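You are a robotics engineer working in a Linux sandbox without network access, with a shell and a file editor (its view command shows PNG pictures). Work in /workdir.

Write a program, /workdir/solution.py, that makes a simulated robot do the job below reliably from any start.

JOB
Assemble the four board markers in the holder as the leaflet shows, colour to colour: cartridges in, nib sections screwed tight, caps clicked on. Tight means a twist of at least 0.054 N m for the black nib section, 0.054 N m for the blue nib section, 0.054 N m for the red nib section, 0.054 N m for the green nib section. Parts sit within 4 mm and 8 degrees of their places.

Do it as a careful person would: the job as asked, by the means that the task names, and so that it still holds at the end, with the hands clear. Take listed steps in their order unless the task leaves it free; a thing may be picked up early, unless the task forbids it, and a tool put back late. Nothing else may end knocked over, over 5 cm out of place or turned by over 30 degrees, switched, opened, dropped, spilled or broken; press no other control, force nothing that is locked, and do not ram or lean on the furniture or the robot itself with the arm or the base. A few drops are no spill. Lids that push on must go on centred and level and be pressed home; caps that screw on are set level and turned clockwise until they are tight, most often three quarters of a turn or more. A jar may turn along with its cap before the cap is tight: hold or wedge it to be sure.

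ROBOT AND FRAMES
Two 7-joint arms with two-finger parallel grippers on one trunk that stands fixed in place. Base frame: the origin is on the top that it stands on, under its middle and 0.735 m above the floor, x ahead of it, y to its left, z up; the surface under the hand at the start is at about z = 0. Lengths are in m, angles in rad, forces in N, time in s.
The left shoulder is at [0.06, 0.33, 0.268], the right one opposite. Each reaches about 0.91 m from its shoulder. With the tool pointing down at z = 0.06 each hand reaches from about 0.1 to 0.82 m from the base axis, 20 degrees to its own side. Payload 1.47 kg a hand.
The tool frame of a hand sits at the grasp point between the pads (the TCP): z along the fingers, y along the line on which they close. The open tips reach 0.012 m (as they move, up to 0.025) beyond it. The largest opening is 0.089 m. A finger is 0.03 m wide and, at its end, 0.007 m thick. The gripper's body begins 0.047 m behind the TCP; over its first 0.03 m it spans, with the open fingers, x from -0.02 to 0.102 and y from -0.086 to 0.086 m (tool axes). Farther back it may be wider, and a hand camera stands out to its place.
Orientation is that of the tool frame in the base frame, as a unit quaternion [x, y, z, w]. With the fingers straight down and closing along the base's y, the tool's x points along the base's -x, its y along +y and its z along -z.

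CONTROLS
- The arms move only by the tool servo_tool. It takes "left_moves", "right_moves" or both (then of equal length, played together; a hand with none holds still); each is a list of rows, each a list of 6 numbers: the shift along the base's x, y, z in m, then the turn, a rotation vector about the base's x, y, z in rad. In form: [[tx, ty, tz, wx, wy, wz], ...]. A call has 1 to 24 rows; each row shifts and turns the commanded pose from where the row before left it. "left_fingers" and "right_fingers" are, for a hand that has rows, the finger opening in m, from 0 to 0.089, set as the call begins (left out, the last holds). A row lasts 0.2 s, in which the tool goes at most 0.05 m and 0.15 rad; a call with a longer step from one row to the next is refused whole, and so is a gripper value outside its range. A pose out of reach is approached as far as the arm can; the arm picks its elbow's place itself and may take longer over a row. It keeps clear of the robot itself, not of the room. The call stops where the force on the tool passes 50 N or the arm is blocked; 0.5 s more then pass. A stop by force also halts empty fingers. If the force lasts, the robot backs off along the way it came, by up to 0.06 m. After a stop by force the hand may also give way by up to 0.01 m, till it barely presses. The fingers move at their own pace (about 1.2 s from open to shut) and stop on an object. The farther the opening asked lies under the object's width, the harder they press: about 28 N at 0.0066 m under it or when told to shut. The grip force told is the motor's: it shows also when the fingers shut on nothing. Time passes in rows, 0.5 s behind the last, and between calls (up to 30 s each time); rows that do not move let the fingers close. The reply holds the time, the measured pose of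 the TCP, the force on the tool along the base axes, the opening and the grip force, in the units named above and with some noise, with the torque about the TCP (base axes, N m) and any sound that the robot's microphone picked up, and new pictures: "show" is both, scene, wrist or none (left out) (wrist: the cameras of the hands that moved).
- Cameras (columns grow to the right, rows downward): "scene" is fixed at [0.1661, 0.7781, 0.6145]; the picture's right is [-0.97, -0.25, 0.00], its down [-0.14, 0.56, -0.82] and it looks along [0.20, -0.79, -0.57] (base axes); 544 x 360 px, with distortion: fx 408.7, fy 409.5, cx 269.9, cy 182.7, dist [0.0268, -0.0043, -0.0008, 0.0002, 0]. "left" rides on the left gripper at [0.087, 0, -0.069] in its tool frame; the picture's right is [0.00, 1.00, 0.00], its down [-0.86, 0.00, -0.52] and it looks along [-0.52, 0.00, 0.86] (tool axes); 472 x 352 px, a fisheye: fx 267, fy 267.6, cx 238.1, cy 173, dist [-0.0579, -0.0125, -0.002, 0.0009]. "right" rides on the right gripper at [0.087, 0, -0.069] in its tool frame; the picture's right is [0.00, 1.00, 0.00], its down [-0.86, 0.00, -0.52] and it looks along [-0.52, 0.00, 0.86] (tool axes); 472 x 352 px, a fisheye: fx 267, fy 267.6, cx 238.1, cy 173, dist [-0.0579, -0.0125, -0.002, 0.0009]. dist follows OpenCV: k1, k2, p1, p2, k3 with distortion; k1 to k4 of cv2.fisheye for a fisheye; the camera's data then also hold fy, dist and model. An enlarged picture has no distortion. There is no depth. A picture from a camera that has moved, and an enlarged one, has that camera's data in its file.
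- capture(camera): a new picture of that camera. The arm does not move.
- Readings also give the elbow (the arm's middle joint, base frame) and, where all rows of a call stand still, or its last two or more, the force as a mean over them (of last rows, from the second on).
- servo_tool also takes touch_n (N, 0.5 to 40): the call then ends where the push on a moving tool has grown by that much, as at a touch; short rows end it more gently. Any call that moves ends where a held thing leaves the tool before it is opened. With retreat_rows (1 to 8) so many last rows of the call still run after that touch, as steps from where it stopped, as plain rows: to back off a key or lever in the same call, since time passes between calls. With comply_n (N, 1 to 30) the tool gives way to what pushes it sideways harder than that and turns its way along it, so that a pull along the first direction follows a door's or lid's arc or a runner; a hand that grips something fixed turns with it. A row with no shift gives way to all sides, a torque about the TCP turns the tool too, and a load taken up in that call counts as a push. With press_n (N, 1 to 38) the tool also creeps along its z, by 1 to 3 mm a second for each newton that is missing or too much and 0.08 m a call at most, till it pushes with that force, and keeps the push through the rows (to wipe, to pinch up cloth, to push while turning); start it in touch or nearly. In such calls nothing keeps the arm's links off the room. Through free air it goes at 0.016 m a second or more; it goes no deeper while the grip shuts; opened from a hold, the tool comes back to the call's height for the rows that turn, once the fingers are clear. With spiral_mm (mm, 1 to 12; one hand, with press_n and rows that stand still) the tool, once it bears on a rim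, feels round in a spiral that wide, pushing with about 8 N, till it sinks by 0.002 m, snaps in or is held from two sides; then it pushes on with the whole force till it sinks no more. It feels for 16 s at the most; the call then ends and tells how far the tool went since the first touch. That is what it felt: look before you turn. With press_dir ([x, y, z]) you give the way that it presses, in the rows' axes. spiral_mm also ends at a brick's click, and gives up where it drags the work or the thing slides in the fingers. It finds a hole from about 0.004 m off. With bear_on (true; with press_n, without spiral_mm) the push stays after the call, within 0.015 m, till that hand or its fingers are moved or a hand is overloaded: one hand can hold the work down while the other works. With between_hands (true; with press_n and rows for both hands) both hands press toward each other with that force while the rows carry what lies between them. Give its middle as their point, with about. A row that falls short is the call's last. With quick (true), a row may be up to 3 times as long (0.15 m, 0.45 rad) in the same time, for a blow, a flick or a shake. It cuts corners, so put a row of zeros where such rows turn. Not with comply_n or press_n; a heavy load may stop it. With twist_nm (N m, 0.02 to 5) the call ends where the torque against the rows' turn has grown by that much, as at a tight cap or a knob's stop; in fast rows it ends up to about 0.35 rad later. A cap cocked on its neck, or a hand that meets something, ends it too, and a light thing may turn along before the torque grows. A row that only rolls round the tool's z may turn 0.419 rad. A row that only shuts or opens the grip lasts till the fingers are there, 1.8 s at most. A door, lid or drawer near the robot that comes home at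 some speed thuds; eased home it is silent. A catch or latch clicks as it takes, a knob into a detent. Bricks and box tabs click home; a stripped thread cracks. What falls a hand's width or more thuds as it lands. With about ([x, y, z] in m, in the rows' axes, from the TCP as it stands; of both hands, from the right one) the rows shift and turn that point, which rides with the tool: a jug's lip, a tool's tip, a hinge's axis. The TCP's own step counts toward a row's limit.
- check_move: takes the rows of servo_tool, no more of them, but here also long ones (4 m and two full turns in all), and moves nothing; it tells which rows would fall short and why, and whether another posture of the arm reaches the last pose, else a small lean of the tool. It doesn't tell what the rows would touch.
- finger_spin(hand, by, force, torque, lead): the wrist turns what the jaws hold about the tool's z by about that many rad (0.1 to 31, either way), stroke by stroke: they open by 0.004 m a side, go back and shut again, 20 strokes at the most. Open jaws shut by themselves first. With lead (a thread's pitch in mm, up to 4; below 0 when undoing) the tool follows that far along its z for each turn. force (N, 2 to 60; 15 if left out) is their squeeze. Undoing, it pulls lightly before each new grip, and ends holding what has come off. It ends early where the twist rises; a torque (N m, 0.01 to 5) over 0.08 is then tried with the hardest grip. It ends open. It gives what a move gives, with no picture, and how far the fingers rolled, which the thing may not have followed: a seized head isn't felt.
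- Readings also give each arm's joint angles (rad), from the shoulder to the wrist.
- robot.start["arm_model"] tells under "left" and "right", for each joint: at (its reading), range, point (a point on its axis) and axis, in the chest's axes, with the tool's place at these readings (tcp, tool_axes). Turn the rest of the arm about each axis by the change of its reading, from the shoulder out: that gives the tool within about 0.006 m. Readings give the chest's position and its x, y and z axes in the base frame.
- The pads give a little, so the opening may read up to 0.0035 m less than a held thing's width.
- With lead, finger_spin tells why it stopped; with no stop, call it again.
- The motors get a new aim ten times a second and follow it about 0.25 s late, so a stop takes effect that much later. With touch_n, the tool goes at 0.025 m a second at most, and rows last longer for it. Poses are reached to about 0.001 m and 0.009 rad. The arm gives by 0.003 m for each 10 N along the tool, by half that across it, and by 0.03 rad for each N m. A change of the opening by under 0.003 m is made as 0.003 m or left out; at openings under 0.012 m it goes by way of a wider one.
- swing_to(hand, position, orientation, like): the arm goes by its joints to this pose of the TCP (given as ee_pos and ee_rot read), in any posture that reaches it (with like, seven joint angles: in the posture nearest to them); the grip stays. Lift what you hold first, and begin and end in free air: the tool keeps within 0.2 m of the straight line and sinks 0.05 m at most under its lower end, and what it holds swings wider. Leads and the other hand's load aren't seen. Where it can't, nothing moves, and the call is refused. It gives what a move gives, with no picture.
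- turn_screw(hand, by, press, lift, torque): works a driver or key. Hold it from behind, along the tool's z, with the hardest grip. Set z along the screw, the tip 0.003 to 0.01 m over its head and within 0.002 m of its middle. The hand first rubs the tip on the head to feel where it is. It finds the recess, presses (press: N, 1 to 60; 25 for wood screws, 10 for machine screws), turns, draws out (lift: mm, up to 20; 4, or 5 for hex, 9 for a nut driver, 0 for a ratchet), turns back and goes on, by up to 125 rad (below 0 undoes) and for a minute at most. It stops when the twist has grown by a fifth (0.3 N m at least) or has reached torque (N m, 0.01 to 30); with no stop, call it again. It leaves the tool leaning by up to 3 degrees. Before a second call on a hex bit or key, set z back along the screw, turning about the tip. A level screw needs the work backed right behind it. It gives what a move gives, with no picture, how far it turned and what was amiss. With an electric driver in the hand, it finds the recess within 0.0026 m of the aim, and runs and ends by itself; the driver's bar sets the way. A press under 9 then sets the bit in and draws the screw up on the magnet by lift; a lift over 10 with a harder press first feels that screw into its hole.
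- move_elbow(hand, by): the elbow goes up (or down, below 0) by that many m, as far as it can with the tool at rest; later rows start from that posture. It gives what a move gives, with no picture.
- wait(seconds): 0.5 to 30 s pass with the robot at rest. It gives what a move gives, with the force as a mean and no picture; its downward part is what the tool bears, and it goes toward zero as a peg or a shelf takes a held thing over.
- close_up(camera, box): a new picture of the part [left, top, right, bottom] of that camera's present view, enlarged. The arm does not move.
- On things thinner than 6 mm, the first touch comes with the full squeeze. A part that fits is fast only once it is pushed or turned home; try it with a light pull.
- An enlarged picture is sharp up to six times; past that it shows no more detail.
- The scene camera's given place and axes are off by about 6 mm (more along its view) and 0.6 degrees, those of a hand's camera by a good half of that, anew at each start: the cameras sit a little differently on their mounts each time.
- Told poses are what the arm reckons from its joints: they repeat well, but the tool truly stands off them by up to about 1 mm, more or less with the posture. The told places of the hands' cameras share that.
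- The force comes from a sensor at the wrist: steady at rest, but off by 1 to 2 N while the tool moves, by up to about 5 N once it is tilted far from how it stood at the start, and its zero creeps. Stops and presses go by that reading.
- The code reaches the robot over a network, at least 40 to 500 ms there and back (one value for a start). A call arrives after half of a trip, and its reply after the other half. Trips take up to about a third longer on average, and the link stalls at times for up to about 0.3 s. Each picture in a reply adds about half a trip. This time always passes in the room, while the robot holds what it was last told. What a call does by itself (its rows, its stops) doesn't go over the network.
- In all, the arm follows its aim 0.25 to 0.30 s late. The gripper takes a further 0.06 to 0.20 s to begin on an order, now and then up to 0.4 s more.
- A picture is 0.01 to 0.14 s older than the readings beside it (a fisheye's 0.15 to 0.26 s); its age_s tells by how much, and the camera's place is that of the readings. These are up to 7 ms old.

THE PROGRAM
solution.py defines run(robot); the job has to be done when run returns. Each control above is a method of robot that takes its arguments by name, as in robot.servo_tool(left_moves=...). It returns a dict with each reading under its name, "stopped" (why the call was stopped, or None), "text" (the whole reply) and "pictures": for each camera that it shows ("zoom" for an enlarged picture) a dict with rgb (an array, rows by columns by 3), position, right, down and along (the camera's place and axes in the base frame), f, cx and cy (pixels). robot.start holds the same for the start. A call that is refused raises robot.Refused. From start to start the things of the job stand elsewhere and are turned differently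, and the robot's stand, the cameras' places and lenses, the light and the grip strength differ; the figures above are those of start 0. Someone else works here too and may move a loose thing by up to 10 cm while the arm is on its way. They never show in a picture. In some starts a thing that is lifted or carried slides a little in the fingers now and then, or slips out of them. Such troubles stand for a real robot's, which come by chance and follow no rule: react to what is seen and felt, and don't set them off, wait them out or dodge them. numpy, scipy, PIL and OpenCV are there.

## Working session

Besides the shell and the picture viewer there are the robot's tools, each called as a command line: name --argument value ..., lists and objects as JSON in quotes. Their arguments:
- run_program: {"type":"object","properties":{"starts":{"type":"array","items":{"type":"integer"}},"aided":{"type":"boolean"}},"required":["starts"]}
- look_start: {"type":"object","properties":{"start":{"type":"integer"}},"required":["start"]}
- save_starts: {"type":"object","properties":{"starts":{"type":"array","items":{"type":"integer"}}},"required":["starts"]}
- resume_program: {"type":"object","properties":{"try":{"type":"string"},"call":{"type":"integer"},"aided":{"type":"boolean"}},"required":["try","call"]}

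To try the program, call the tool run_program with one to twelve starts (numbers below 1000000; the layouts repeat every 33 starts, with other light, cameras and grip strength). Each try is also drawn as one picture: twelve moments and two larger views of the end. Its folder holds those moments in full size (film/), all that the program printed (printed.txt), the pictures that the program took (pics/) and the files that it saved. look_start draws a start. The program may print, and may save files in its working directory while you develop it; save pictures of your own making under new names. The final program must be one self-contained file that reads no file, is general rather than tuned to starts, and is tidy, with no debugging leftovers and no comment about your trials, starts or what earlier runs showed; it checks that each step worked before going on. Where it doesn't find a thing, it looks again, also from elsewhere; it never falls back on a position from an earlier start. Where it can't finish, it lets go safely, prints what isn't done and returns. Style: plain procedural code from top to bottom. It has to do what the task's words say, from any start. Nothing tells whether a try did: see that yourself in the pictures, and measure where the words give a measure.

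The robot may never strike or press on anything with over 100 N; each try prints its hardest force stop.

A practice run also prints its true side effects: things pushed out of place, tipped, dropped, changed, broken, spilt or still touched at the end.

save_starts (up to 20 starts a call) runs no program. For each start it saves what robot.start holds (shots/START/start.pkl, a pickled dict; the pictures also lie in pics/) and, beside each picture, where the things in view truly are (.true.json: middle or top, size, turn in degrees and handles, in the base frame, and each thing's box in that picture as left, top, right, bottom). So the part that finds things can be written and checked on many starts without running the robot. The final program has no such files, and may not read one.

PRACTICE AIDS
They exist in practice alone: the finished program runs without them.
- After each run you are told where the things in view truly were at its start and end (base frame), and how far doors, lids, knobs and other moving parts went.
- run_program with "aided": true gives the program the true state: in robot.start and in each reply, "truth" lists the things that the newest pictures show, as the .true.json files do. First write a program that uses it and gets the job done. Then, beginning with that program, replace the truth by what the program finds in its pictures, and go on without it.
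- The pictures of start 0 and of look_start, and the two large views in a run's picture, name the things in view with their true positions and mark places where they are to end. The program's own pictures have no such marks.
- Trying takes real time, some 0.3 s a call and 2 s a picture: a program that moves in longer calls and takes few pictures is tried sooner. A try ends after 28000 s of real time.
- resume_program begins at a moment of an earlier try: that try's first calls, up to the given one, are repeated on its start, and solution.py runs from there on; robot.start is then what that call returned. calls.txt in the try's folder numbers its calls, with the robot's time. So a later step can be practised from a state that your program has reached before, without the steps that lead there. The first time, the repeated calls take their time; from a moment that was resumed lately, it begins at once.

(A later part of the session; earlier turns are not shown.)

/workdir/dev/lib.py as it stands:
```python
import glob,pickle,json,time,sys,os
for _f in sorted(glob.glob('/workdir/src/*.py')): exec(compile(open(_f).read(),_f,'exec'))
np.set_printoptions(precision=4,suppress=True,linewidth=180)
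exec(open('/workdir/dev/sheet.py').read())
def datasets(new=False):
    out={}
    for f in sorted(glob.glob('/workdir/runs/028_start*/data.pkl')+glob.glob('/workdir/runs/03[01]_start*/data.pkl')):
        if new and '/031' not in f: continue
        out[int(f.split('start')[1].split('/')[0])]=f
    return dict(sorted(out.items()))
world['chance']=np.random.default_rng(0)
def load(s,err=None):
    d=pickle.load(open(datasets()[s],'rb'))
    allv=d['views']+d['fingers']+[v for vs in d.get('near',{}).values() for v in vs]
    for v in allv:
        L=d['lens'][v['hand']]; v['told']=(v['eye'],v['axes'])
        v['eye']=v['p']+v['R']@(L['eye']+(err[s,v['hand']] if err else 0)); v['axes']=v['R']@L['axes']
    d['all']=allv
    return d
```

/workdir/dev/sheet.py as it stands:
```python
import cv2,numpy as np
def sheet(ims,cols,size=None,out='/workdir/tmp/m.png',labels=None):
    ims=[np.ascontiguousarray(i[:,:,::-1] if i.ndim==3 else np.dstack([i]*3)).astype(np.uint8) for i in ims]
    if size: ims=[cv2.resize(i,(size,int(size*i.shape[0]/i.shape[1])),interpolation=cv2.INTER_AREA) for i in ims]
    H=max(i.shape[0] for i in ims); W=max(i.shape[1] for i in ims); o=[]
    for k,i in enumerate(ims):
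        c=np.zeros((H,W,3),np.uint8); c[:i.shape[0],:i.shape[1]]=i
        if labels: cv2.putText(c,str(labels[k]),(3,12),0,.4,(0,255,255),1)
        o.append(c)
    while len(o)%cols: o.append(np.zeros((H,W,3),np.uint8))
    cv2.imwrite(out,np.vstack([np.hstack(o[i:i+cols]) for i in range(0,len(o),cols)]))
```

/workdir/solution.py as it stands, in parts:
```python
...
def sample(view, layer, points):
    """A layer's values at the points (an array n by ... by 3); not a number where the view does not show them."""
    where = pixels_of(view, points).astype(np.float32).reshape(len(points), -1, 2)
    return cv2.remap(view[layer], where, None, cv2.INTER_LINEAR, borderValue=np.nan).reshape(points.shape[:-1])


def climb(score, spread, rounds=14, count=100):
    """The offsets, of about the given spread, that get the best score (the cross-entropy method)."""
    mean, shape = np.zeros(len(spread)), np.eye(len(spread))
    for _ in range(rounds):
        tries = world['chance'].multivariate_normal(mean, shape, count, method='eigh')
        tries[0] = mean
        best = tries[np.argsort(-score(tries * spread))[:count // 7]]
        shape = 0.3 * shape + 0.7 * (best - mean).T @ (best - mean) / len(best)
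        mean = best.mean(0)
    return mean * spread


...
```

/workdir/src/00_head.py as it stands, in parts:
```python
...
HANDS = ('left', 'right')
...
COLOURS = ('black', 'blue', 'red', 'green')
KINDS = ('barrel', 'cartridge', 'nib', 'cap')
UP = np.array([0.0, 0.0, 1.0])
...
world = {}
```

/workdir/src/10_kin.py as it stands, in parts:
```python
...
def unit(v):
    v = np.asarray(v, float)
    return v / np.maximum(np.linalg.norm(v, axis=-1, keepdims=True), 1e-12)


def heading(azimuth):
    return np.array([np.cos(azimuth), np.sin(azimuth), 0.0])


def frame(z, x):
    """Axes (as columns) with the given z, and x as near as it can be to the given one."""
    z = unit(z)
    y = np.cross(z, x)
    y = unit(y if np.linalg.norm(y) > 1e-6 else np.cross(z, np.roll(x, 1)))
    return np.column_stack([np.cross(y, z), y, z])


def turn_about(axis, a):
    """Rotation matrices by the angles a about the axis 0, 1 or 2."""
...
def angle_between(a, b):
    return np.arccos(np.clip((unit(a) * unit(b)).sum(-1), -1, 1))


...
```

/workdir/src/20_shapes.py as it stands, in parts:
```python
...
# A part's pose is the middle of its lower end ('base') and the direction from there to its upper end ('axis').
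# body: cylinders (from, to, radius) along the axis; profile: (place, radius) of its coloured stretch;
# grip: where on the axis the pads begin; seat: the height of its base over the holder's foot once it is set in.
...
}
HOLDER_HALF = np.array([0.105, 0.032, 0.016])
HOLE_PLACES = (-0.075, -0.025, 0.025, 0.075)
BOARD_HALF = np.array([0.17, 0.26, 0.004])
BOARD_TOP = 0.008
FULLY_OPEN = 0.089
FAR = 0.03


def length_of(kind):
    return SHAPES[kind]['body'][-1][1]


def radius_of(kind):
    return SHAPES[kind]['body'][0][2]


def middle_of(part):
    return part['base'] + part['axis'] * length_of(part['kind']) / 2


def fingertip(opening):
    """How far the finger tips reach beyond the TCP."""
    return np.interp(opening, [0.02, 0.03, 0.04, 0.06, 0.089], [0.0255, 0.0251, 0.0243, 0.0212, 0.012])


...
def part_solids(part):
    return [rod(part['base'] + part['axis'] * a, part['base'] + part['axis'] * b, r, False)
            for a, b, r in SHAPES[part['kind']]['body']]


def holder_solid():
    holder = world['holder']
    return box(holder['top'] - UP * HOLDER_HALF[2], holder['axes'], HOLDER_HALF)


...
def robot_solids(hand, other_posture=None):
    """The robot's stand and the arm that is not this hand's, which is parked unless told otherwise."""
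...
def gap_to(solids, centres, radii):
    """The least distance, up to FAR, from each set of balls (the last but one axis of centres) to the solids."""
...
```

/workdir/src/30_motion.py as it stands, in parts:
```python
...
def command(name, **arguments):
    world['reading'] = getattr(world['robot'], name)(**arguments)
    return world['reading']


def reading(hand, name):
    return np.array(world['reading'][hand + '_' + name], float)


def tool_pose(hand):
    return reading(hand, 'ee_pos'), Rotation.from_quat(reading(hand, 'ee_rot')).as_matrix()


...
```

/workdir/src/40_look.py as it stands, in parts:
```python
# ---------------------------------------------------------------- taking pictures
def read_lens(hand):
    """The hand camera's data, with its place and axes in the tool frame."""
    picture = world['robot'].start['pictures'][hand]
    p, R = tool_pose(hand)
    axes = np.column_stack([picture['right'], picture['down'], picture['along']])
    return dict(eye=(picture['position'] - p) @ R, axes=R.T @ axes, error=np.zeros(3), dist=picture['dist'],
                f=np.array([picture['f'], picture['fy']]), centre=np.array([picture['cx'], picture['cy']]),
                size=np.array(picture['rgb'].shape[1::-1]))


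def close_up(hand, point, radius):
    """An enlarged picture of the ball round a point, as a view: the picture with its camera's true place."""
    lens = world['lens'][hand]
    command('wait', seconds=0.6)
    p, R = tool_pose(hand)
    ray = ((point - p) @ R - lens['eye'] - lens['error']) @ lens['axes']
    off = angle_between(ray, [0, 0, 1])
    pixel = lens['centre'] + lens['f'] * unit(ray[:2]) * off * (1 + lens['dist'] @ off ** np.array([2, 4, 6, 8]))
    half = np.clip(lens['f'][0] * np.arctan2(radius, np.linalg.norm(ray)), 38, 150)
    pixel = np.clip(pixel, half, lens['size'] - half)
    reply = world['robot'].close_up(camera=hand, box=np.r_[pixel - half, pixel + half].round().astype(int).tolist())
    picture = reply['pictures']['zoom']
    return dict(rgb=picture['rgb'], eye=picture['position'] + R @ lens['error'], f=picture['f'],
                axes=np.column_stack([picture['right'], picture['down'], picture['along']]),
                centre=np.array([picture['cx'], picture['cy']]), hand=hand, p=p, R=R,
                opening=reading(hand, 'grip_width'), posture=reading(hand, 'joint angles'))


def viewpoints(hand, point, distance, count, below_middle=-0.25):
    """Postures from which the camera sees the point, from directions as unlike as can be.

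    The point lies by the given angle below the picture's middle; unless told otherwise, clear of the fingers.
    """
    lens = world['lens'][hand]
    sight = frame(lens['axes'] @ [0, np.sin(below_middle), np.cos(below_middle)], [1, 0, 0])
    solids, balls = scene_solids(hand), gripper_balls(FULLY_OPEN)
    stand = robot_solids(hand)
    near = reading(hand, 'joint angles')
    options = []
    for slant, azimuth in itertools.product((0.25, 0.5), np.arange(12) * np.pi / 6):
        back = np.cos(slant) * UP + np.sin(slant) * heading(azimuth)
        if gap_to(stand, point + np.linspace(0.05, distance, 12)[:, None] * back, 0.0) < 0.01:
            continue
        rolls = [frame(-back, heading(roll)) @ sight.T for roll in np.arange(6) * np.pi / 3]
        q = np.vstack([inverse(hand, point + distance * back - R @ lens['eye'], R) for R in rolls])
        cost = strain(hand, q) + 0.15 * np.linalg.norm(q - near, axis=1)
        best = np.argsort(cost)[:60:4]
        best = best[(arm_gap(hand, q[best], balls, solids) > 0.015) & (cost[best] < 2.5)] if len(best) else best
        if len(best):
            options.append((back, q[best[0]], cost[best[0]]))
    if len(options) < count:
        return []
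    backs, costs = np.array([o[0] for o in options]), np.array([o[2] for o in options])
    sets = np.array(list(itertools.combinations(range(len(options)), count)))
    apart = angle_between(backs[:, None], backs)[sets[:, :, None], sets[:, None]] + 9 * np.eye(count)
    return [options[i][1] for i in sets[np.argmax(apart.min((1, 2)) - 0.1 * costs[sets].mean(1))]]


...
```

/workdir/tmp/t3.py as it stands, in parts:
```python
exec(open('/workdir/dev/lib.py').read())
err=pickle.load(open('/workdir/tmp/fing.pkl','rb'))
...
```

View /workdir/tmp/m.png

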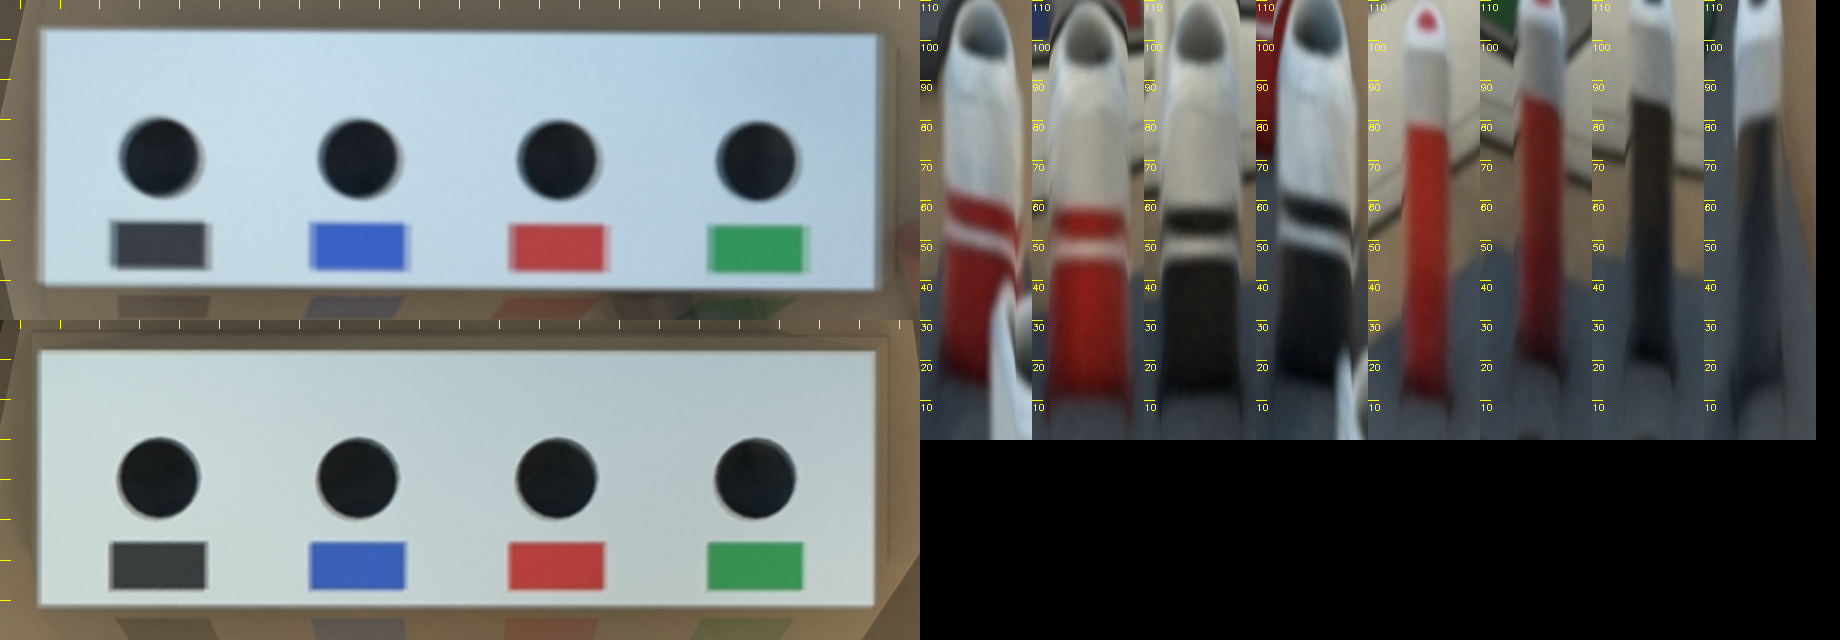

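```bash
cd /workdir; cat > src/45_fit.py <<'E'
# ---------------------------------------------------------------- matching shapes to pictures
def add_layers(view):
    """Adds how light, how pale and how much like each colour every pixel is, blank where the gripper hides it."""
    rgb = cv2.GaussianBlur(view['rgb'].astype(np.float32), (0, 0), 0.7) + 8
    r, g, b = np.moveaxis(rgb, 2, 0)
    view.update(light=np.log(rgb.max(2)), pale=np.log(rgb.min(2)))
    view['red'] = np.clip((1 - np.maximum(g, b) / r - 0.25) / 0.25, 0, 1)
    view['green'] = np.clip((1 - np.maximum(r, b) / g - 0.2) / 0.2, 0, 1)
    view['blue'] = np.clip((1 - np.maximum(r * 1.4, g) / b - 0.25) / 0.2, 0, 1)
    hidden = np.zeros(r.shape, np.uint8)
    if view['masked']:
        for corners in finger_blocks(view['opening']):
            outline = cv2.convexHull(pixels_of(view, corners @ view['R'].T + view['p']).round().astype(np.int32))
            cv2.fillConvexPoly(hidden, outline, 1)
    usual = np.percentile(view['light'], 75)
    view['black'] = np.clip((usual - view['light'] - 0.15) / 0.9, 0, 1) * (1 - view['red'] - view['green'] - view['blue'])
    for layer in COLOURS + ('light', 'pale'):
        view[layer] = np.where(hidden, np.nan, view[layer]).astype(np.float32)
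    return view


def finger_blocks(opening):
    """The corners, in the tool frame, of blocks that cover the fingers and their links."""
    tip, inner = fingertip(opening), opening / 2
    blocks = [([-0.016, 0.016], [inner - 0.0005, inner + 0.008], [tip - 0.04, tip + 0.0005]),
              ([-0.012, 0.012], [inner, inner + 0.014], [tip - 0.04, tip - 0.009]),
              ([-0.02, 0.02], [inner, inner + 0.04], [-0.055, tip - 0.038])]
    return [np.array(list(itertools.product(*block))) * [1, side, 1] for block in blocks for side in (1, -1)]


def pixels_of(view, points):
    ahead = (points - view['eye']) @ view['axes']
    return view['centre'] + view['f'] * ahead[..., :2] / np.maximum(ahead[..., 2:], 1e-3)


def sample(view, layer, points):
    """A layer's values at the points (an array n by ... by 3); not a number where the view does not show them."""
    where = pixels_of(view, points).astype(np.float32).reshape(len(points), -1, 2)
    return cv2.remap(view[layer], where, None, cv2.INTER_LINEAR, borderValue=np.nan).reshape(points.shape[:-1])


def showing(views, point):
    """Those of the views that have the point in their picture, clear of its border."""
    around = point + 0.015 * np.vstack([np.eye(3), -np.eye(3)])
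    return [view for view in views if np.isfinite(sample(view, 'pale', around[None])).all()]


def rise(view, layer, points, ways, widths):
    """How much a layer rises across edges (n by m points, and the ways across them), from -1 to 1 for each width."""
    across = ways[:, :, None] * np.array(widths)[:, None]
    difference = sample(view, layer, points[:, :, None] + across) - sample(view, layer, points[:, :, None] - across)
    return np.tanh(2 * difference).reshape(len(points), -1)


def agreement(responses):
    """One score for each pose, from the responses of its edges in the views; hidden edges count but little."""
    responses = np.concatenate(responses, 1)
    return 1.2 * np.nansum(responses, 1) / (np.isfinite(responses).sum(1) + 0.2 * responses.shape[1])


def widths_for(view, point):
    """Edges are probed the more widely, the farther off they are."""
    return np.array([0.002, 0.005, 0.011]) * (np.linalg.norm(point - view['eye']) + 0.03)


def climb(score, spread, rounds=14, count=100):
    """The offsets, of about the given spread, that get the best score (the cross-entropy method)."""
    mean, shape = np.zeros(len(spread)), np.eye(len(spread))
    for _ in range(rounds):
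        tries = world['chance'].multivariate_normal(mean, shape, count, method='eigh')
        tries[0] = mean
        best = tries[np.argsort(-score(tries * spread))[:count // 7]]
        shape = 0.3 * shape + 0.7 * (best - mean).T @ (best - mean) / len(best)
        mean = best.mean(0)
    return mean * spread


def camera_offset(views):
    """How far a hand's camera sits from its told place, by where it sees the fingers, and how well they match."""
    tip, inner = fingertip(views[0]['opening']), views[0]['opening'] / 2
    share = np.linspace(0.1, 0.9, 6)[:, None, None]
    points = (FINGER_EDGES[:, 0] * (1 - share) + FINGER_EDGES[:, 1] * share) + [0, inner, tip]
    outward = unit(np.cross(FINGER_EDGES[:, 1] - FINGER_EDGES[:, 0], points - CAMERA_PLACE))
    points, outward = (np.vstack([a, a * [1, -1, 1]]).reshape(-1, 3) for a in (points, outward))

    def score(offsets, widths):
        return agreement([rise(view, 'light', (points - offsets[:, None]) @ view['R'].T + view['p'],
                               outward[None] @ view['R'].T, widths) for view in views])

    rough = climb(lambda offsets: score(offsets, (0.0005, 0.0012, 0.0025)), np.full(3, 0.005), 10, 500)
    offset = rough + climb(lambda offsets: score(rough + offsets, (0.0002, 0.0005)), np.full(3, 0.001))
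    return offset, score(offset[None], (0.0004,))[0]


def holder_edges():
    """Points on the rims of the holes, the tags and the top itself, with the ways across them toward the white."""
    edges = []
    for x in HOLE_PLACES:
        edges += [([x, 0, 0] + 0.0102 * heading(a), heading(a)) for a in np.arange(8) * np.pi / 4]
        for side in (1, -1):
            edges += [([x + side * 0.012, TAG_PLACE + y, 0], [side, 0, 0]) for y in (-0.003, 0.003)]
            edges += [([x + along, TAG_PLACE + side * 0.006, 0], [0, side, 0]) for along in (-0.007, 0.007)]
            edges += [([x * 1.2, side * HOLDER_HALF[1], 0], [0, -side, 0]),
                      ([side * HOLDER_HALF[0], x / 3, 0], [-side, 0, 0])]
    return np.moveaxis(np.array(edges), 1, 0)


def holder_match(views, tops, axes, coarse=False):
    points, ways = holder_edges() @ np.swapaxes(axes, 1, 2)[:, None, :, :].transpose(1, 0, 2, 3) if False else \
        (edges @ np.swapaxes(axes, 1, 2) for edges in holder_edges())
    return agreement([rise(view, 'pale', points + tops[:, None], ways,
                           (0.004,) if coarse else widths_for(view, tops[0])) for view in views])


def fit_holder(holder, views, spread):
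    """The holder's best pose near a guess; the spread is that of its place in x, y and z and of its turn."""
    def poses(offsets):
        return holder['top'] + offsets[:, :3], turn_about(2, offsets[:, 3]) @ holder['axes']

    tops, axes = poses(climb(lambda offsets: holder_match(views, *poses(offsets)), np.array(spread))[None])
    return dict(holder, top=tops[0], axes=axes[0], match=holder_match(views, tops, axes)[0])


def part_edges(kind, eye, bases, axes):
    """For n poses of a part: points on the outline of its colour as seen from the eye, and the ways into it."""
    shape = SHAPES[kind]
    sight = bases + axes * length_of(kind) / 2 - eye
    along = (sight * axes).sum(1, keepdims=True)
    away = sight - along * axes
    distance = np.linalg.norm(away, axis=1, keepdims=True) + 1e-9
    away = away / distance
    side = np.cross(axes, away)
    cos = along / np.hypot(along, distance)
    sin = np.sqrt(1 - cos ** 2)
    onward = sin * axes - cos * away
    points, ways = [], []
    for (s0, r0), (s1, r1), count in shape['sides']:
        slope = (r1 - r0) / (s1 - s0)
        behind = np.clip((slope * along - r0) / distance, -1, 1)
        for share, sign in itertools.product((np.arange(count) + 0.5) / count, (1, -1)):
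            radial = behind * away + sign * np.sqrt(1 - behind ** 2) * side
            points.append(bases + axes * (s0 + share * (s1 - s0)) + radial * (r0 + share * (r1 - r0)))
            ways.append(unit(slope * axes - radial))
    for s, r, sign, is_end in shape['rims']:
        for a in np.linspace(-1.1, 1.1, 6 if r > 0.003 else 2):
            behind = np.where(cos * sign > 0, -1, 1) if is_end else -1
            points.append(bases + axes * s + r * (np.sin(a) * side + np.cos(a) * behind * away))
            ways.append(-unit(np.abs(cos) * np.sin(a) * side + sign * np.cos(a) * onward) if is_end else -sign * axes)
    return np.stack(points, 1), np.stack(ways, 1)


def part_match(part, views, bases, axes, coarse=False):
    return agreement([rise(view, part['colour'], *part_edges(part['kind'], view['eye'], bases, axes),
                           (0.003,) if coarse else widths_for(view, bases[0])) for view in views])


def fit_part(part, views, axes, spread):
    """A part's best pose near a guess; the spread is that of its shifts along and its turns about the given axes."""
    spread = np.array(spread) + 1e-9

    def poses(offsets):
        turned = Rotation.from_rotvec(offsets[:, 3:] @ axes.T).apply(part['axis'])
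        return middle_of(part) + offsets[:, :3] @ axes.T - turned * length_of(part['kind']) / 2, turned

    def score(offsets):
        return part_match(part, views, *poses(offsets)) - 0.004 * ((offsets / spread) ** 2).sum(1)

    bases, turned = poses(climb(score, spread)[None])
    return dict(part, base=bases[0], axis=turned[0], match=part_match(part, views, bases, turned)[0])


def mouth_darkness(cap, views):
    """How much darker a cap's lower end is than its upper one: above zero if its pose is the right way round."""
    votes = [0.0]
    for view in views:
        sight = unit(middle_of(cap) - view['eye'])
        facing = sight @ cap['axis']
        near = -unit(sight - facing * cap['axis'])
        across = np.linspace(-0.004, 0.004, 5)[:, None] * np.cross(near, cap['axis'])
        end = cap['base'] + cap['axis'] * (0 if facing > 0 else length_of('cap'))
        light = sample(view, 'light', np.array([end + across, middle_of(cap) + near * 0.01 + across * 1.6]))
        if np.isfinite(light).all():
            votes.append(facing * (np.median(light[1]) - np.median(light[0]) - 0.3))
    return sum(votes)
E
python3 - <<'E'
def sub(f,a,b):
    s=open(f).read(); assert a in s,(f,a); open(f,'w').write(s.replace(a,b))
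sub('src/45_fit.py','''holder_edges() @ np.swapaxes(axes, 1, 2)[:, None, :, :].transpose(1, 0, 2, 3) if False else \\
        (edges''','(edges')
s=open('src/20_shapes.py').read()
a=s.index('# body: cyl'); b=s.index('HOLDER_HALF =')
s=s[:a]+'''# body: cylinders (from, to, radius) along the axis.
# sides: straight stretches of its coloured outline, from (place, radius) to (place, radius), and how many probes.
# rims: where the colour ends (place, radius, 1 if upward or -1 if downward, whether the part ends there too).
# grip: where on the axis the pads begin. seat: the height of its base over the holder's foot once it is set in.
SHAPES = {
    'barrel': dict(body=[(0, 0.093, 0.0098)], sides=[((0.02, 0.0098), (0.044, 0.0098), 6)],
                   rims=[(0.046, 0.0098, 1, False), (0.052, 0.0098, -1, False), (0.058, 0.0098, 1, False)],
                   grip=0.060, seat=0.006),
    'cartridge': dict(body=[(0, 0.103, 0.0058)], sides=[((0.025, 0.0058), (0.08, 0.0058), 8)],
                      rims=[(0.082, 0.0058, 1, False)], grip=0.086, seat=0.010),
    'nib': dict(body=[(0, 0.0182, 0.0098), (0.0182, 0.031, 0.0083), (0.031, 0.046, 0.005)],
                sides=[((0, 0.0098), (0.0182, 0.0098), 4), ((0.02, 0.0083), (0.027, 0.0083), 2),
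                       ((0.027, 0.0083), (0.038, 0.0042), 3), ((0.039, 0.0025), (0.044, 0.002), 1)],
                rims=[(0, 0.0098, -1, True), (0.046, 0.001, 1, True)], grip=0.001, seat=0.097),
    'cap': dict(body=[(0, 0.038, 0.0108)], sides=[((0, 0.0108), (0.036, 0.0101), 8)],
                rims=[(0, 0.0108, -1, True), (0.0375, 0.0096, 1, True)], grip=0.004, seat=0.111),
}
'''+s[b:]
s=s.replace("BOARD_HALF =","TAG_PLACE = -0.022\nBOARD_HALF =")
s=s.replace("FAR = 0.03\n","""FAR = 0.03
CAMERA_PLACE = np.array([0.0866, 0, -0.0696])
CAMERA_AXES = np.array([[0, -0.856, -0.517], [1, 0, 0], [0, -0.517, 0.856]])
# The edges of a finger that its camera sees against the table, counted from the tip of its inner face.
FINGER_EDGES = np.array([[[15, 2, 0], [15, 7.3, 0]], [[15, 7.3, 0], [15, 7.3, -16]],
                         [[15, 7.8, -17.6], [15, 10.3, -17.6]], [[15, 10.8, -19], [15, 10.8, -30]],
                         [[-12, 0, -0.2], [12, 0, -0.2]], [[-14.3, 0, -30], [-14.3, 0, -3]]]) / 1000
""")
open('src/20_shapes.py','w').write(s)
s=open('src/40_look.py').read()
a=s.index('def read_lens'); b=s.index('def viewpoints')
s=s[:a]+'''def read_lens(hand):
    """The hand camera's data, with its place in the tool frame."""
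    picture = world['robot'].start['pictures'][hand]
    return dict(eye=CAMERA_PLACE, dist=picture['dist'], size=np.array(picture['rgb'].shape[1::-1]),
                f=np.array([picture['f'], picture['fy']]), centre=np.array([picture['cx'], picture['cy']]))


def close_up(hand, point, radius, masked=True):
    """An enlarged picture of the ball round a point, taken at rest, as a view: the picture with its camera's place."""
    lens = world['lens'][hand]
    command('wait', seconds=0.6)
    p, R = tool_pose(hand)
    ray = ((point - p) @ R - lens['eye']) @ CAMERA_AXES
    off = angle_between(ray, [0, 0, 1])
    pixel = lens['centre'] + lens['f'] * unit(ray[:2]) * off * (1 + lens['dist'] @ off ** np.array([2, 4, 6, 8]))
    half = np.clip(lens['f'][0] * np.arctan2(radius, np.linalg.norm(ray)), 38, 150)
    pixel = np.clip(pixel, half, lens['size'] - half)
    reply = world['robot'].close_up(camera=hand, box=np.r_[pixel - half, pixel + half].round().astype(int).tolist())
    picture = reply['pictures']['zoom']
    return add_layers(dict(rgb=picture['rgb'], f=picture['f'], centre=np.array([picture['cx'], picture['cy']]),
                           eye=p + R @ lens['eye'], axes=R @ CAMERA_AXES, hand=hand, p=p, R=R, masked=masked,
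                           opening=reading(hand, 'grip_width')))


'''+s[b:].replace("lens['axes']","CAMERA_AXES")
open('src/40_look.py','w').write(s)
s=open('dev/lib.py').read()
s=s[:s.index('def load(')]+'''def load(s,cal=True):
    d=pickle.load(open(datasets()[s],'rb'))
    allv=d['views']+[v for vs in d.get('near',{}).values() for v in vs]
    for v in allv+d['fingers']:
        v['told']=(v['eye'],v['axes']); v['eye']=v['p']+v['R']@CAMERA_PLACE; v['axes']=v['R']@CAMERA_AXES; v['masked']=False
    d['off']={}
    for h in HANDS:
        d['off'][h],d['q'+h]=camera_offset([add_layers(v) for v in d['fingers'] if v['hand']==h])
    for v in allv:
        v['eye']=v['eye']+v['R']@d['off'][v['hand']]*cal; v['masked']=True; add_layers(v)
    d['all']=allv
    return d
'''
open('dev/lib.py','w').write(s)
E
cat > tmp/t4.py <<'E'
exec(open('/workdir/dev/lib.py').read())
from scipy.optimize import least_squares
D=[]
for s in datasets(True):
    d=load(s); t=d['truth']['marker holder']; H=dict(top=np.array(t['centre'])+[0,0,.016],axes=turn_about(2,np.radians(t['yaw'])))
    vs=[v for v in showing(d['all'],H['top']) if v['hand']=='left']
    marks=np.array([[x,y,0] for x in (-.075,.075) for y in (0,-.022)])
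    obs=[]
    for v in vs:
        h=fit_holder(H,[v],(.003,.003,.003,.01)); h=fit_holder(h,[v],(.001,.001,.003,.01))
        P=marks@h['axes'].T+h['top']
        if h['match']>.6 and len(showing([v],P[0]))+len(showing([v],P[2]))==2: obs.append((v,P))
    def res(x):
        P0=marks@(turn_about(2,x[8])@H['axes']).T+H['top']+[x[6],x[7],0]; out=[x[6:8]/.0003,x[8:]/.005]
        for v,P in obs:
            w=dict(v,eye=v['eye']+v['R']@x[:3],axes=v['R']@Rotation.from_rotvec(x[3:6]).as_matrix()@CAMERA_AXES)
            out.append(((pixels_of(w,P0)-pixels_of(v,P))/v['f']*np.linalg.norm(v['eye']-H['top'])).ravel()/.001)
        return np.concatenate(out)
    r=least_squares(res,np.zeros(9),x_scale=.001); x=r.x
    at=x[:3]+np.cross(x[3:6],[0,0,.015]-CAMERA_PLACE); D.append(at)
    hh=fit_holder(H,d['near']['marker holder'],(.002,.002,.002,.01))
    print(s,len(obs),'q',round(d['qleft'],2),'off',np.round(d['off']['left']*1e3,1),'resid at tips',np.round(at*1e3,1),'rot',np.round(x[3:6]*1e3,1),'rms',np.round(np.sqrt(np.mean(r.fun[3:]**2)),2),np.round(np.sqrt(np.mean(res(x*0)[3:]**2)),2),'near fit',np.round((hh['top']-H['top'])*1e3,1),round(hh['match'],2))
print(np.mean(D,0)*1e3,np.std(D,0)*1e3)
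E
time python3 tmp/t4.py
```

```text
1 5 q 0.84 off [2.2 1.1 0.8] resid at tips [ 0.3  1.1 -1.6] rot [ 0.7  3.3 -9.4] rms 0.24 1.78 near fit [0.3 0.5 1.1] 0.88
4 4 q 0.84 off [ 1.2 -2.7  3. ] resid at tips [ 1.   0.3 -1.4] rot [ 7.3 -1.  -7.2] rms 0.12 1.32 near fit [-0.2 -1.1  0.7] 0.84
6 6 q 0.78 off [0.9 1.2 3.6] resid at tips [ 0.2  0.9 -1.3] rot [-3.2 -1.6 -1.8] rms 0.27 1.79 near fit [0.4 0.5 0.8] 0.76
7 4 q 0.87 off [-1.2 -0.9  6.3] resid at tips [-0.8 -0.4 -1. ] rot [-1.4  4.9  1.6] rms 0.29 0.49 near fit [-0.1 -0.3  0.2] 0.94
8 5 q 0.88 off [-4.7  0.6  7.4] resid at tips [-0.1  1.1 -2.2] rot [ 2.4 -2.5 -2.3] rms 0.34 1.27 near fit [ 0.8  1.1 -0.5] 0.91
10 6 q 0.86 off [-4.7  1.3  6.3] resid at tips [ 1.3  1.1 -2.1] rot [ 7.2 -7.  -8.1] rms 0.48 1.64 near fit [ 0.2 -0.5 -0.3] 0.86
11 4 q 0.84 off [ 1.  -1.1 -0.2] resid at tips [-0.3  0.1 -1.1] rot [-0.2 -1.3 -3.6] rms 0.27 0.83 near fit [ 0.3 -0.1 -1.9] 0.94
12 7 q 0.85 off [ 0.6 -1.5 -5. ] resid at tips [-0.3 -0.4 -1.4] rot [-1.5  0.6 -2.1] rms 0.31 0.8 near fit [ 0.4  0.  -0.4] 0.93
[ 0.1636  0.4486 -1.5129] [0.6765 0.6075 0.4029]
real	0m20.119s
user	0m18.993s
sys	0m0.940s
```

```bash
cd /workdir; ls src dev tmp | head -60; grep -n "FINGER_EDGES" -A3 src/20_shapes.py; sed -n 1,32p src/40_look.py
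```

```text
dev:
build.sh
collect.py
kin.py
lib.py
mont.py
sheet.py
x.sh
xlib.py

src:
00_head.py
10_kin.py
20_shapes.py
30_motion.py
40_look.py
45_fit.py

tmp:
a.py
fing.pkl
lay.png
lay.py
lay2.py
m.png
ov.py
s1.png
s5.png
t.py
t2.py
t3.py
t4.py
tri.py
30:FINGER_EDGES = np.array([[[15, 2, 0], [15, 7.3, 0]], [[15, 7.3, 0], [15, 7.3, -16]],
31-                         [[15, 7.8, -17.6], [15, 10.3, -17.6]], [[15, 10.8, -19], [15, 10.8, -30]],
32-                         [[-12, 0, -0.2], [12, 0, -0.2]], [[-14.3, 0, -30], [-14.3, 0, -3]]]) / 1000
33-
# ---------------------------------------------------------------- taking pictures
def read_lens(hand):
    """The hand camera's data, with its place in the tool frame."""
    picture = world['robot'].start['pictures'][hand]
    return dict(eye=CAMERA_PLACE, dist=picture['dist'], size=np.array(picture['rgb'].shape[1::-1]),
                f=np.array([picture['f'], picture['fy']]), centre=np.array([picture['cx'], picture['cy']]))


def close_up(hand, point, radius, masked=True):
    """An enlarged picture of the ball round a point, taken at rest, as a view: the picture with its camera's place."""
    lens = world['lens'][hand]
    command('wait', seconds=0.6)
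    p, R = tool_pose(hand)
    ray = ((point - p) @ R - lens['eye']) @ CAMERA_AXES
    off = angle_between(ray, [0, 0, 1])
    pixel = lens['centre'] + lens['f'] * unit(ray[:2]) * off * (1 + lens['dist'] @ off ** np.array([2, 4, 6, 8]))
    half = np.clip(lens['f'][0] * np.arctan2(radius, np.linalg.norm(ray)), 38, 150)
    pixel = np.clip(pixel, half, lens['size'] - half)
    reply = world['robot'].close_up(camera=hand, box=np.r_[pixel - half, pixel + half].round().astype(int).tolist())
    picture = reply['pictures']['zoom']
    return add_layers(dict(rgb=picture['rgb'], f=picture['f'], centre=np.array([picture['cx'], picture['cy']]),
                           eye=p + R @ lens['eye'], axes=R @ CAMERA_AXES, hand=hand, p=p, R=R, masked=masked,
                           opening=reading(hand, 'grip_width')))


def viewpoints(hand, point, distance, count, below_middle=-0.25):
    """Postures from which the camera sees the point, from directions as unlike as can be.

    The point lies by the given angle below the picture's middle; unless told otherwise, clear of the fingers.
    """
    lens = world['lens'][hand]
    sight = frame(CAMERA_AXES @ [0, np.sin(below_middle), np.cos(below_middle)], [1, 0, 0])
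```

```bash
cd /workdir; python3 - <<'E'
def sub(f,a,b):
    s=open(f).read(); assert a in s,(f,a); open(f,'w').write(s.replace(a,b))
s=open('src/20_shapes.py').read()
a=s.index('FINGER_EDGES'); b=s.index('/ 1000',a)
s=s[:a]+'''FINGER_EDGES = np.array([[[15, 2, -1.4], [15, 7.3, -1.4]], [[15, 7.3, -1.4], [15, 7.3, -17.4]],
                         [[15, 7.8, -19], [15, 10.3, -19]], [[15, 10.8, -20.4], [15, 10.8, -31.4]],
                         [[-12, 0, -1.6], [12, 0, -1.6]], [[-14.3, 0, -31.4], [-14.3, 0, -4.4]]]) '''+s[b:]
s=s.replace("grip=0.060,","spot=0.040, grip=0.060,").replace("grip=0.086,","spot=0.062, grip=0.086,").replace("grip=0.001, seat","spot=0.014, grip=0.001, seat").replace("grip=0.004, seat","spot=0.019, grip=0.004, seat")
s=s.replace("# grip: where","# spot: the place on the axis that its colour is looked for at.\n# grip: where")
open('src/20_shapes.py','w').write(s)
E
cat > src/50_find.py <<'E'
# ---------------------------------------------------------------- finding things
GOOD_MATCH = 0.45


def spots(views, colour, height, count):
    """The places at a height where the views agree on a small patch of the colour, the clearest first."""
    x, y = np.meshgrid(np.arange(-0.08, 0.64, 0.003), np.arange(-0.3, 0.82, 0.003))
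    grid = np.stack([x, y, np.full(x.shape, height)], 2)
    values = np.array([sample(view, colour, grid) for view in views])
    seen = np.isfinite(values).sum(0)
    shared = np.where(seen > 1, np.nansum(values, 0) - np.nan_to_num(values).max(0) / 2, 0) / np.maximum(seen - 0.5, 1)
    patch = ndimage.gaussian_filter(shared, 1.5) - ndimage.gaussian_filter(shared, 7)
    peaks = (patch == ndimage.maximum_filter(patch, 7)) & (patch > 0.1)
    places = grid[peaks][np.argsort(-patch[peaks])]
    return [place for place in places if len(showing(views, place)) > 1][:count]


def find_holder(views):
    """The holder's pose and the colours of its holes, found by its red tag, or None."""
    guesses = []
    axes = np.repeat(turn_about(2, np.arange(180) * np.pi / 90), 4, 0)
    for tag in spots(views, 'red', 0.037, 8):
        tops = tag - (axes @ np.tile([[[x], [TAG_PLACE], [0]] for x in HOLE_PLACES], (180, 1, 1)))[:, :, 0]
        scores = holder_match(showing(views, tag), tops, axes, coarse=True)
        guesses += [(scores[i], dict(top=tops[i], axes=axes[i])) for i in np.argsort(-scores)[:2]]
    found = []
    for _, holder in sorted(guesses, key=lambda guess: -guess[0])[:4]:
        near = showing(views, holder['top']) or views
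        holder = fit_holder(holder, near, (0.003, 0.003, 0.004, 0.03))
        tags = holder['top'] + np.array([[x, TAG_PLACE, 0] for x in HOLE_PLACES]) @ holder['axes'].T
        looks = np.nansum([[sample(view, colour, tags[None])[0] for colour in COLOURS] for view in views], 0)
        order = max(itertools.permutations(range(4)), key=lambda slots: looks[range(4), slots].sum())
        if holder['match'] > GOOD_MATCH and looks[range(4), order].min() > 0.5:
            found.append(dict(holder, holes={colour: HOLE_PLACES[slot] for colour, slot in zip(COLOURS, order)}))
    return max(found, key=lambda holder: holder['match'], default=None)


def resting_axes(kind):
    """Groups of the directions that a part's axis may have at rest, each with the height of its spot."""
    spot, dip = SHAPES[kind]['spot'], SHAPES[kind]['dip']
    lying = np.array([heading(a) * np.cos(dip) - UP * np.sin(dip) for a in np.arange(24) * np.pi / 12])
    groups = [(lying, radius_of(kind) - spot * np.sin(dip) / 2), (UP[None], spot)]
    return groups + [(-UP[None], spot)] if kind == 'cap' else groups


def refit(part, views, shift=0.002):
    """A resting part's pose from views from several sides."""
    axes = frame(UP, part['axis'])
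    part = fit_part(part, views, axes, (shift, shift, shift * 1.5, 0.03, 0.06, 0.15))
    if part['kind'] == 'cap' and mouth_darkness(part, views) < 0:
        part = dict(part, base=part['base'] + part['axis'] * length_of('cap'), axis=-part['axis'])
    return fit_part(part, views, axes, (0.001, 0.001, 0.0015, 0.02, 0.04, 0.05))


def find_parts(views, names, solids):
    """The poses of those of the named parts that the views show outside the solids."""
    x, y = np.meshgrid(*[np.linspace(-0.008, 0.008, 5)] * 2)
    shifts = np.stack([x.ravel(), y.ravel(), 0 * x.ravel()], 1)
    candidates = []
    for kind, colour in names:
        part, guesses = dict(kind=kind, colour=colour), []
        for directions, height in resting_axes(kind):
            axes = np.repeat(directions, len(shifts), 0)
            places = [place for place in spots(views, colour, height + 0.005, 60)
                      if gap_to(solids, place[None], 0.0) > 0][:16 if colour == 'black' else 6]
            for place in places:
                bases = place + np.tile(shifts, (len(directions), 1)) - axes * SHAPES[kind]['spot']
                scores = part_match(part, showing(views, place), bases, axes, coarse=True)
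                guesses.append((scores.max(), place, dict(part, base=bases[scores.argmax()], axis=axes[scores.argmax()])))
        guesses.sort(key=lambda guess: -guess[0])
        candidates += [refit(guess, showing(views, place), 0.003) for score, place, guess in guesses[:4] if score > 0.2]
    found = {}
    for part in sorted(candidates, key=lambda part: -part['match']):
        name = part['kind'], part['colour']
        taken = [solid for other in found.values() for solid in part_solids(other)]
        spot = part['base'] + part['axis'] * SHAPES[part['kind']]['spot']
        if name not in found and part['match'] > GOOD_MATCH and gap_to(taken + solids, spot[None], 0.002) > 0:
            found[name] = part
    return found
E
sed -i "s/spot=0.040,/dip=0, spot=0.040,/; s/spot=0.062,/dip=0, spot=0.062,/; s/spot=0.014,/dip=0.14, spot=0.014,/; s/spot=0.019,/dip=0.02, spot=0.019,/" src/20_shapes.py
cat >> dev/lib.py <<'E'
TN={'barrel':'barrel','cartridge':'ink cartridge','nib':'nib section','cap':'marker cap'}
NAMES=[(k,c) for k in KINDS for c in COLOURS]
def tname(n): return n[1]+' '+TN[n[0]]
def draw(v,part,half=.035,size=150):
    m=part['base']+part['axis']*SHAPES[part['kind']]['spot']; u=pixels_of(v,m); k=size/2/(half*v['f']/((m-v['eye'])@v['axes'])[2])
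    M=np.array([[k,0,size/2-k*u[0]],[0,k,size/2-k*u[1]]]); im=cv2.warpAffine(v['rgb'],M,(size,size),flags=cv2.INTER_CUBIC)
    im=((im/255.)**.75*255).astype('uint8')
    P,W=part_edges(part['kind'],v['eye'],part['base'][None],part['axis'][None])
    for a in pixels_of(v,P[0])@M[:,:2].T+M[:,2]: cv2.circle(im,tuple(a.round().astype(int).tolist()),1 if size>200 else 0,(255,255,0),-1)
    cv2.circle(im,tuple((pixels_of(v,part['base'])@M[:,:2].T+M[:,2]).round().astype(int).tolist()),2,(255,0,255),-1)
    return im
E
cat > tmp/t5.py <<'E'
exec(open('/workdir/dev/lib.py').read())
GOOD_MATCH=.2
for s in map(int,sys.argv[1:]):
    d=load(s); t0=time.time(); T=d['truth']; world.pop('holder',None)
    h=find_holder(d['views']); t=T['marker holder']
    if not h: print(s,'NO HOLDER'); continue
    world['holder']=h
    line=f"{s} holder {h['match']:.2f} {np.round((h['top']-t['centre']-UP*.016)*1e3).astype(int)} {(np.degrees(np.arctan2(h['axes'][1,0],h['axes'][0,0]))-t['yaw']+180)%360-180:.1f} {list(h['holes'].values())==list(HOLE_PLACES)}"
    found=find_parts(d['views'],NAMES,robot_solids('left')+[holder_solid()])
    bad=[]; errs=[]
    for n in NAMES:
        if n not in found: bad.append(f'{n} missing'); continue
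        e=(middle_of(found[n])-T[tname(n)]['centre'])*1e3 if tname(n) in T else np.zeros(3)
        errs.append(e)
        if np.abs(e).max()>5 or found[n]['match']<.5: bad.append(f"{n[1]} {n[0]} {found[n]['match']:.2f} {e.round().astype(int)}")
    print(line,f'{time.time()-t0:.0f}s median match {np.median([p["match"] for p in found.values()]):.2f}',bad,flush=True)
    pickle.dump((h,found),open(f'/workdir/tmp/found{s}.pkl','wb'))
E
(python3 tmp/t5.py 1 4 6 7 > tmp/o1 2>&1 & python3 tmp/t5.py 8 10 11 12 > tmp/o2 2>&1; wait); cat tmp/o1 tmp/o2
```

```text
1 holder 0.67 [0 2 0] 0.9 True 20s median match 0.57 ['black barrel 0.35 [   0 -515  -39]', 'blue barrel 0.32 [-1  5 -4]', 'red barrel 0.35 [ 1 -2 -4]', 'green barrel 0.33 [-1  1  1]', 'blue cartridge 0.45 [ 1  1 -4]', 'green cartridge 0.45 [ 0  1 -1]', 'black cap 0.43 [-3  0 -3]']
4 holder 0.84 [-1 -1  2] -0.6 True 18s median match 0.64 ['black barrel 0.35 [ -75 -178    3]', 'blue barrel 0.42 [  0  -2 -11]', 'green barrel 0.34 [-2 -1 -3]', 'blue cartridge 0.43 [-2  2  0]', 'green cartridge 0.45 [ 0  1 -1]']
6 holder 0.74 [1 0 0] -0.3 True 18s median match 0.60 ['black barrel 0.38 [ 45 -95 -42]', 'green barrel 0.45 [0 2 0]', 'blue cartridge 0.47 [ 2  1 -4]', 'green cartridge 0.46 [ 2 -1 -3]', 'black nib 0.37 [  50 -556   -6]', 'black cap 0.55 [-216  156   -4]']
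7 holder 0.87 [0 0 1] 0.3 True 19s median match 0.75 ["('barrel', 'black') missing", 'blue barrel 0.37 [-29 -93  -7]', 'green barrel 0.37 [0 0 3]', 'blue cartridge 0.49 [ 0 -2 -6]', 'green cartridge 0.45 [-1 -1 -2]']
8 holder 0.83 [ 1  0 -1] 0.1 True 20s median match 0.74 ['black barrel 0.38 [ -92 -155   -2]', 'blue barrel 0.47 [2 3 0]', 'red barrel 0.43 [ 3  2 -4]', 'green barrel 0.43 [1 1 2]', 'blue cartridge 0.35 [ 2 -3 -9]', 'black nib 0.76 [ 0  0 -6]']
10 holder 0.76 [ 1 -1 -1] -1.0 True 16s median match 0.56 ['black barrel 0.29 [-127  -76    0]', 'blue barrel 0.49 [ 0  0 -2]', 'green barrel 0.45 [2 0 2]', 'blue cartridge 0.45 [-1 -3 -5]', 'green cartridge 0.47 [ 2 -2 -4]', 'black nib 0.52 [-104 -465   -5]', 'green nib 0.46 [ 1  0 -3]']
11 holder 0.86 [0 1 0] 0.1 True 19s median match 0.64 ['black barrel 0.35 [-119 -215    1]', 'blue barrel 0.28 [-139 -214   -3]', 'green barrel 0.38 [0 1 2]', 'blue cartridge 0.47 [ 1 -1 -4]', 'green cartridge 0.51 [-47 -66 -55]', 'black nib 0.48 [  21 -129   -1]', 'black cap 0.67 [-14 131  -4]']
12 holder 0.89 [0 0 0] -0.3 True 19s median match 0.66 ['black barrel 0.37 [-111 -218    0]', 'blue barrel 0.38 [0 1 1]', 'green barrel 0.41 [0 1 1]', 'blue cartridge 0.52 [ 1 -1 -8]']
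```

```bash
cd /workdir; cat > tmp/t6.py <<'E'
exec(open('/workdir/dev/lib.py').read())
ims=[];lab=[]
for s in (6,11):
    d=load(s); T=d['truth']
    for n in (('barrel','black'),('barrel','green'),('cartridge','blue')):
        p=dict(kind=n[0],colour=n[1],base=np.array(T[tname(n)]['centre'])*[1,1,0]+UP*.008,axis=UP)
        for v in showing(d['views'],middle_of(p))[:3]:
            m=part_match(p,[v],p['base'][None],p['axis'][None])[0]
            ims+=[draw(v,p,.035,230),draw(dict(v,rgb=np.dstack([np.nan_to_num(v[n[1]])*255]*3).astype('uint8')),p,.035,230)]; lab+=[f'{s} {n[1]} {m:.2f}','']
sheet(ims,6,labels=lab)
E
python3 tmp/t6.py
```

```text
(no output)
```

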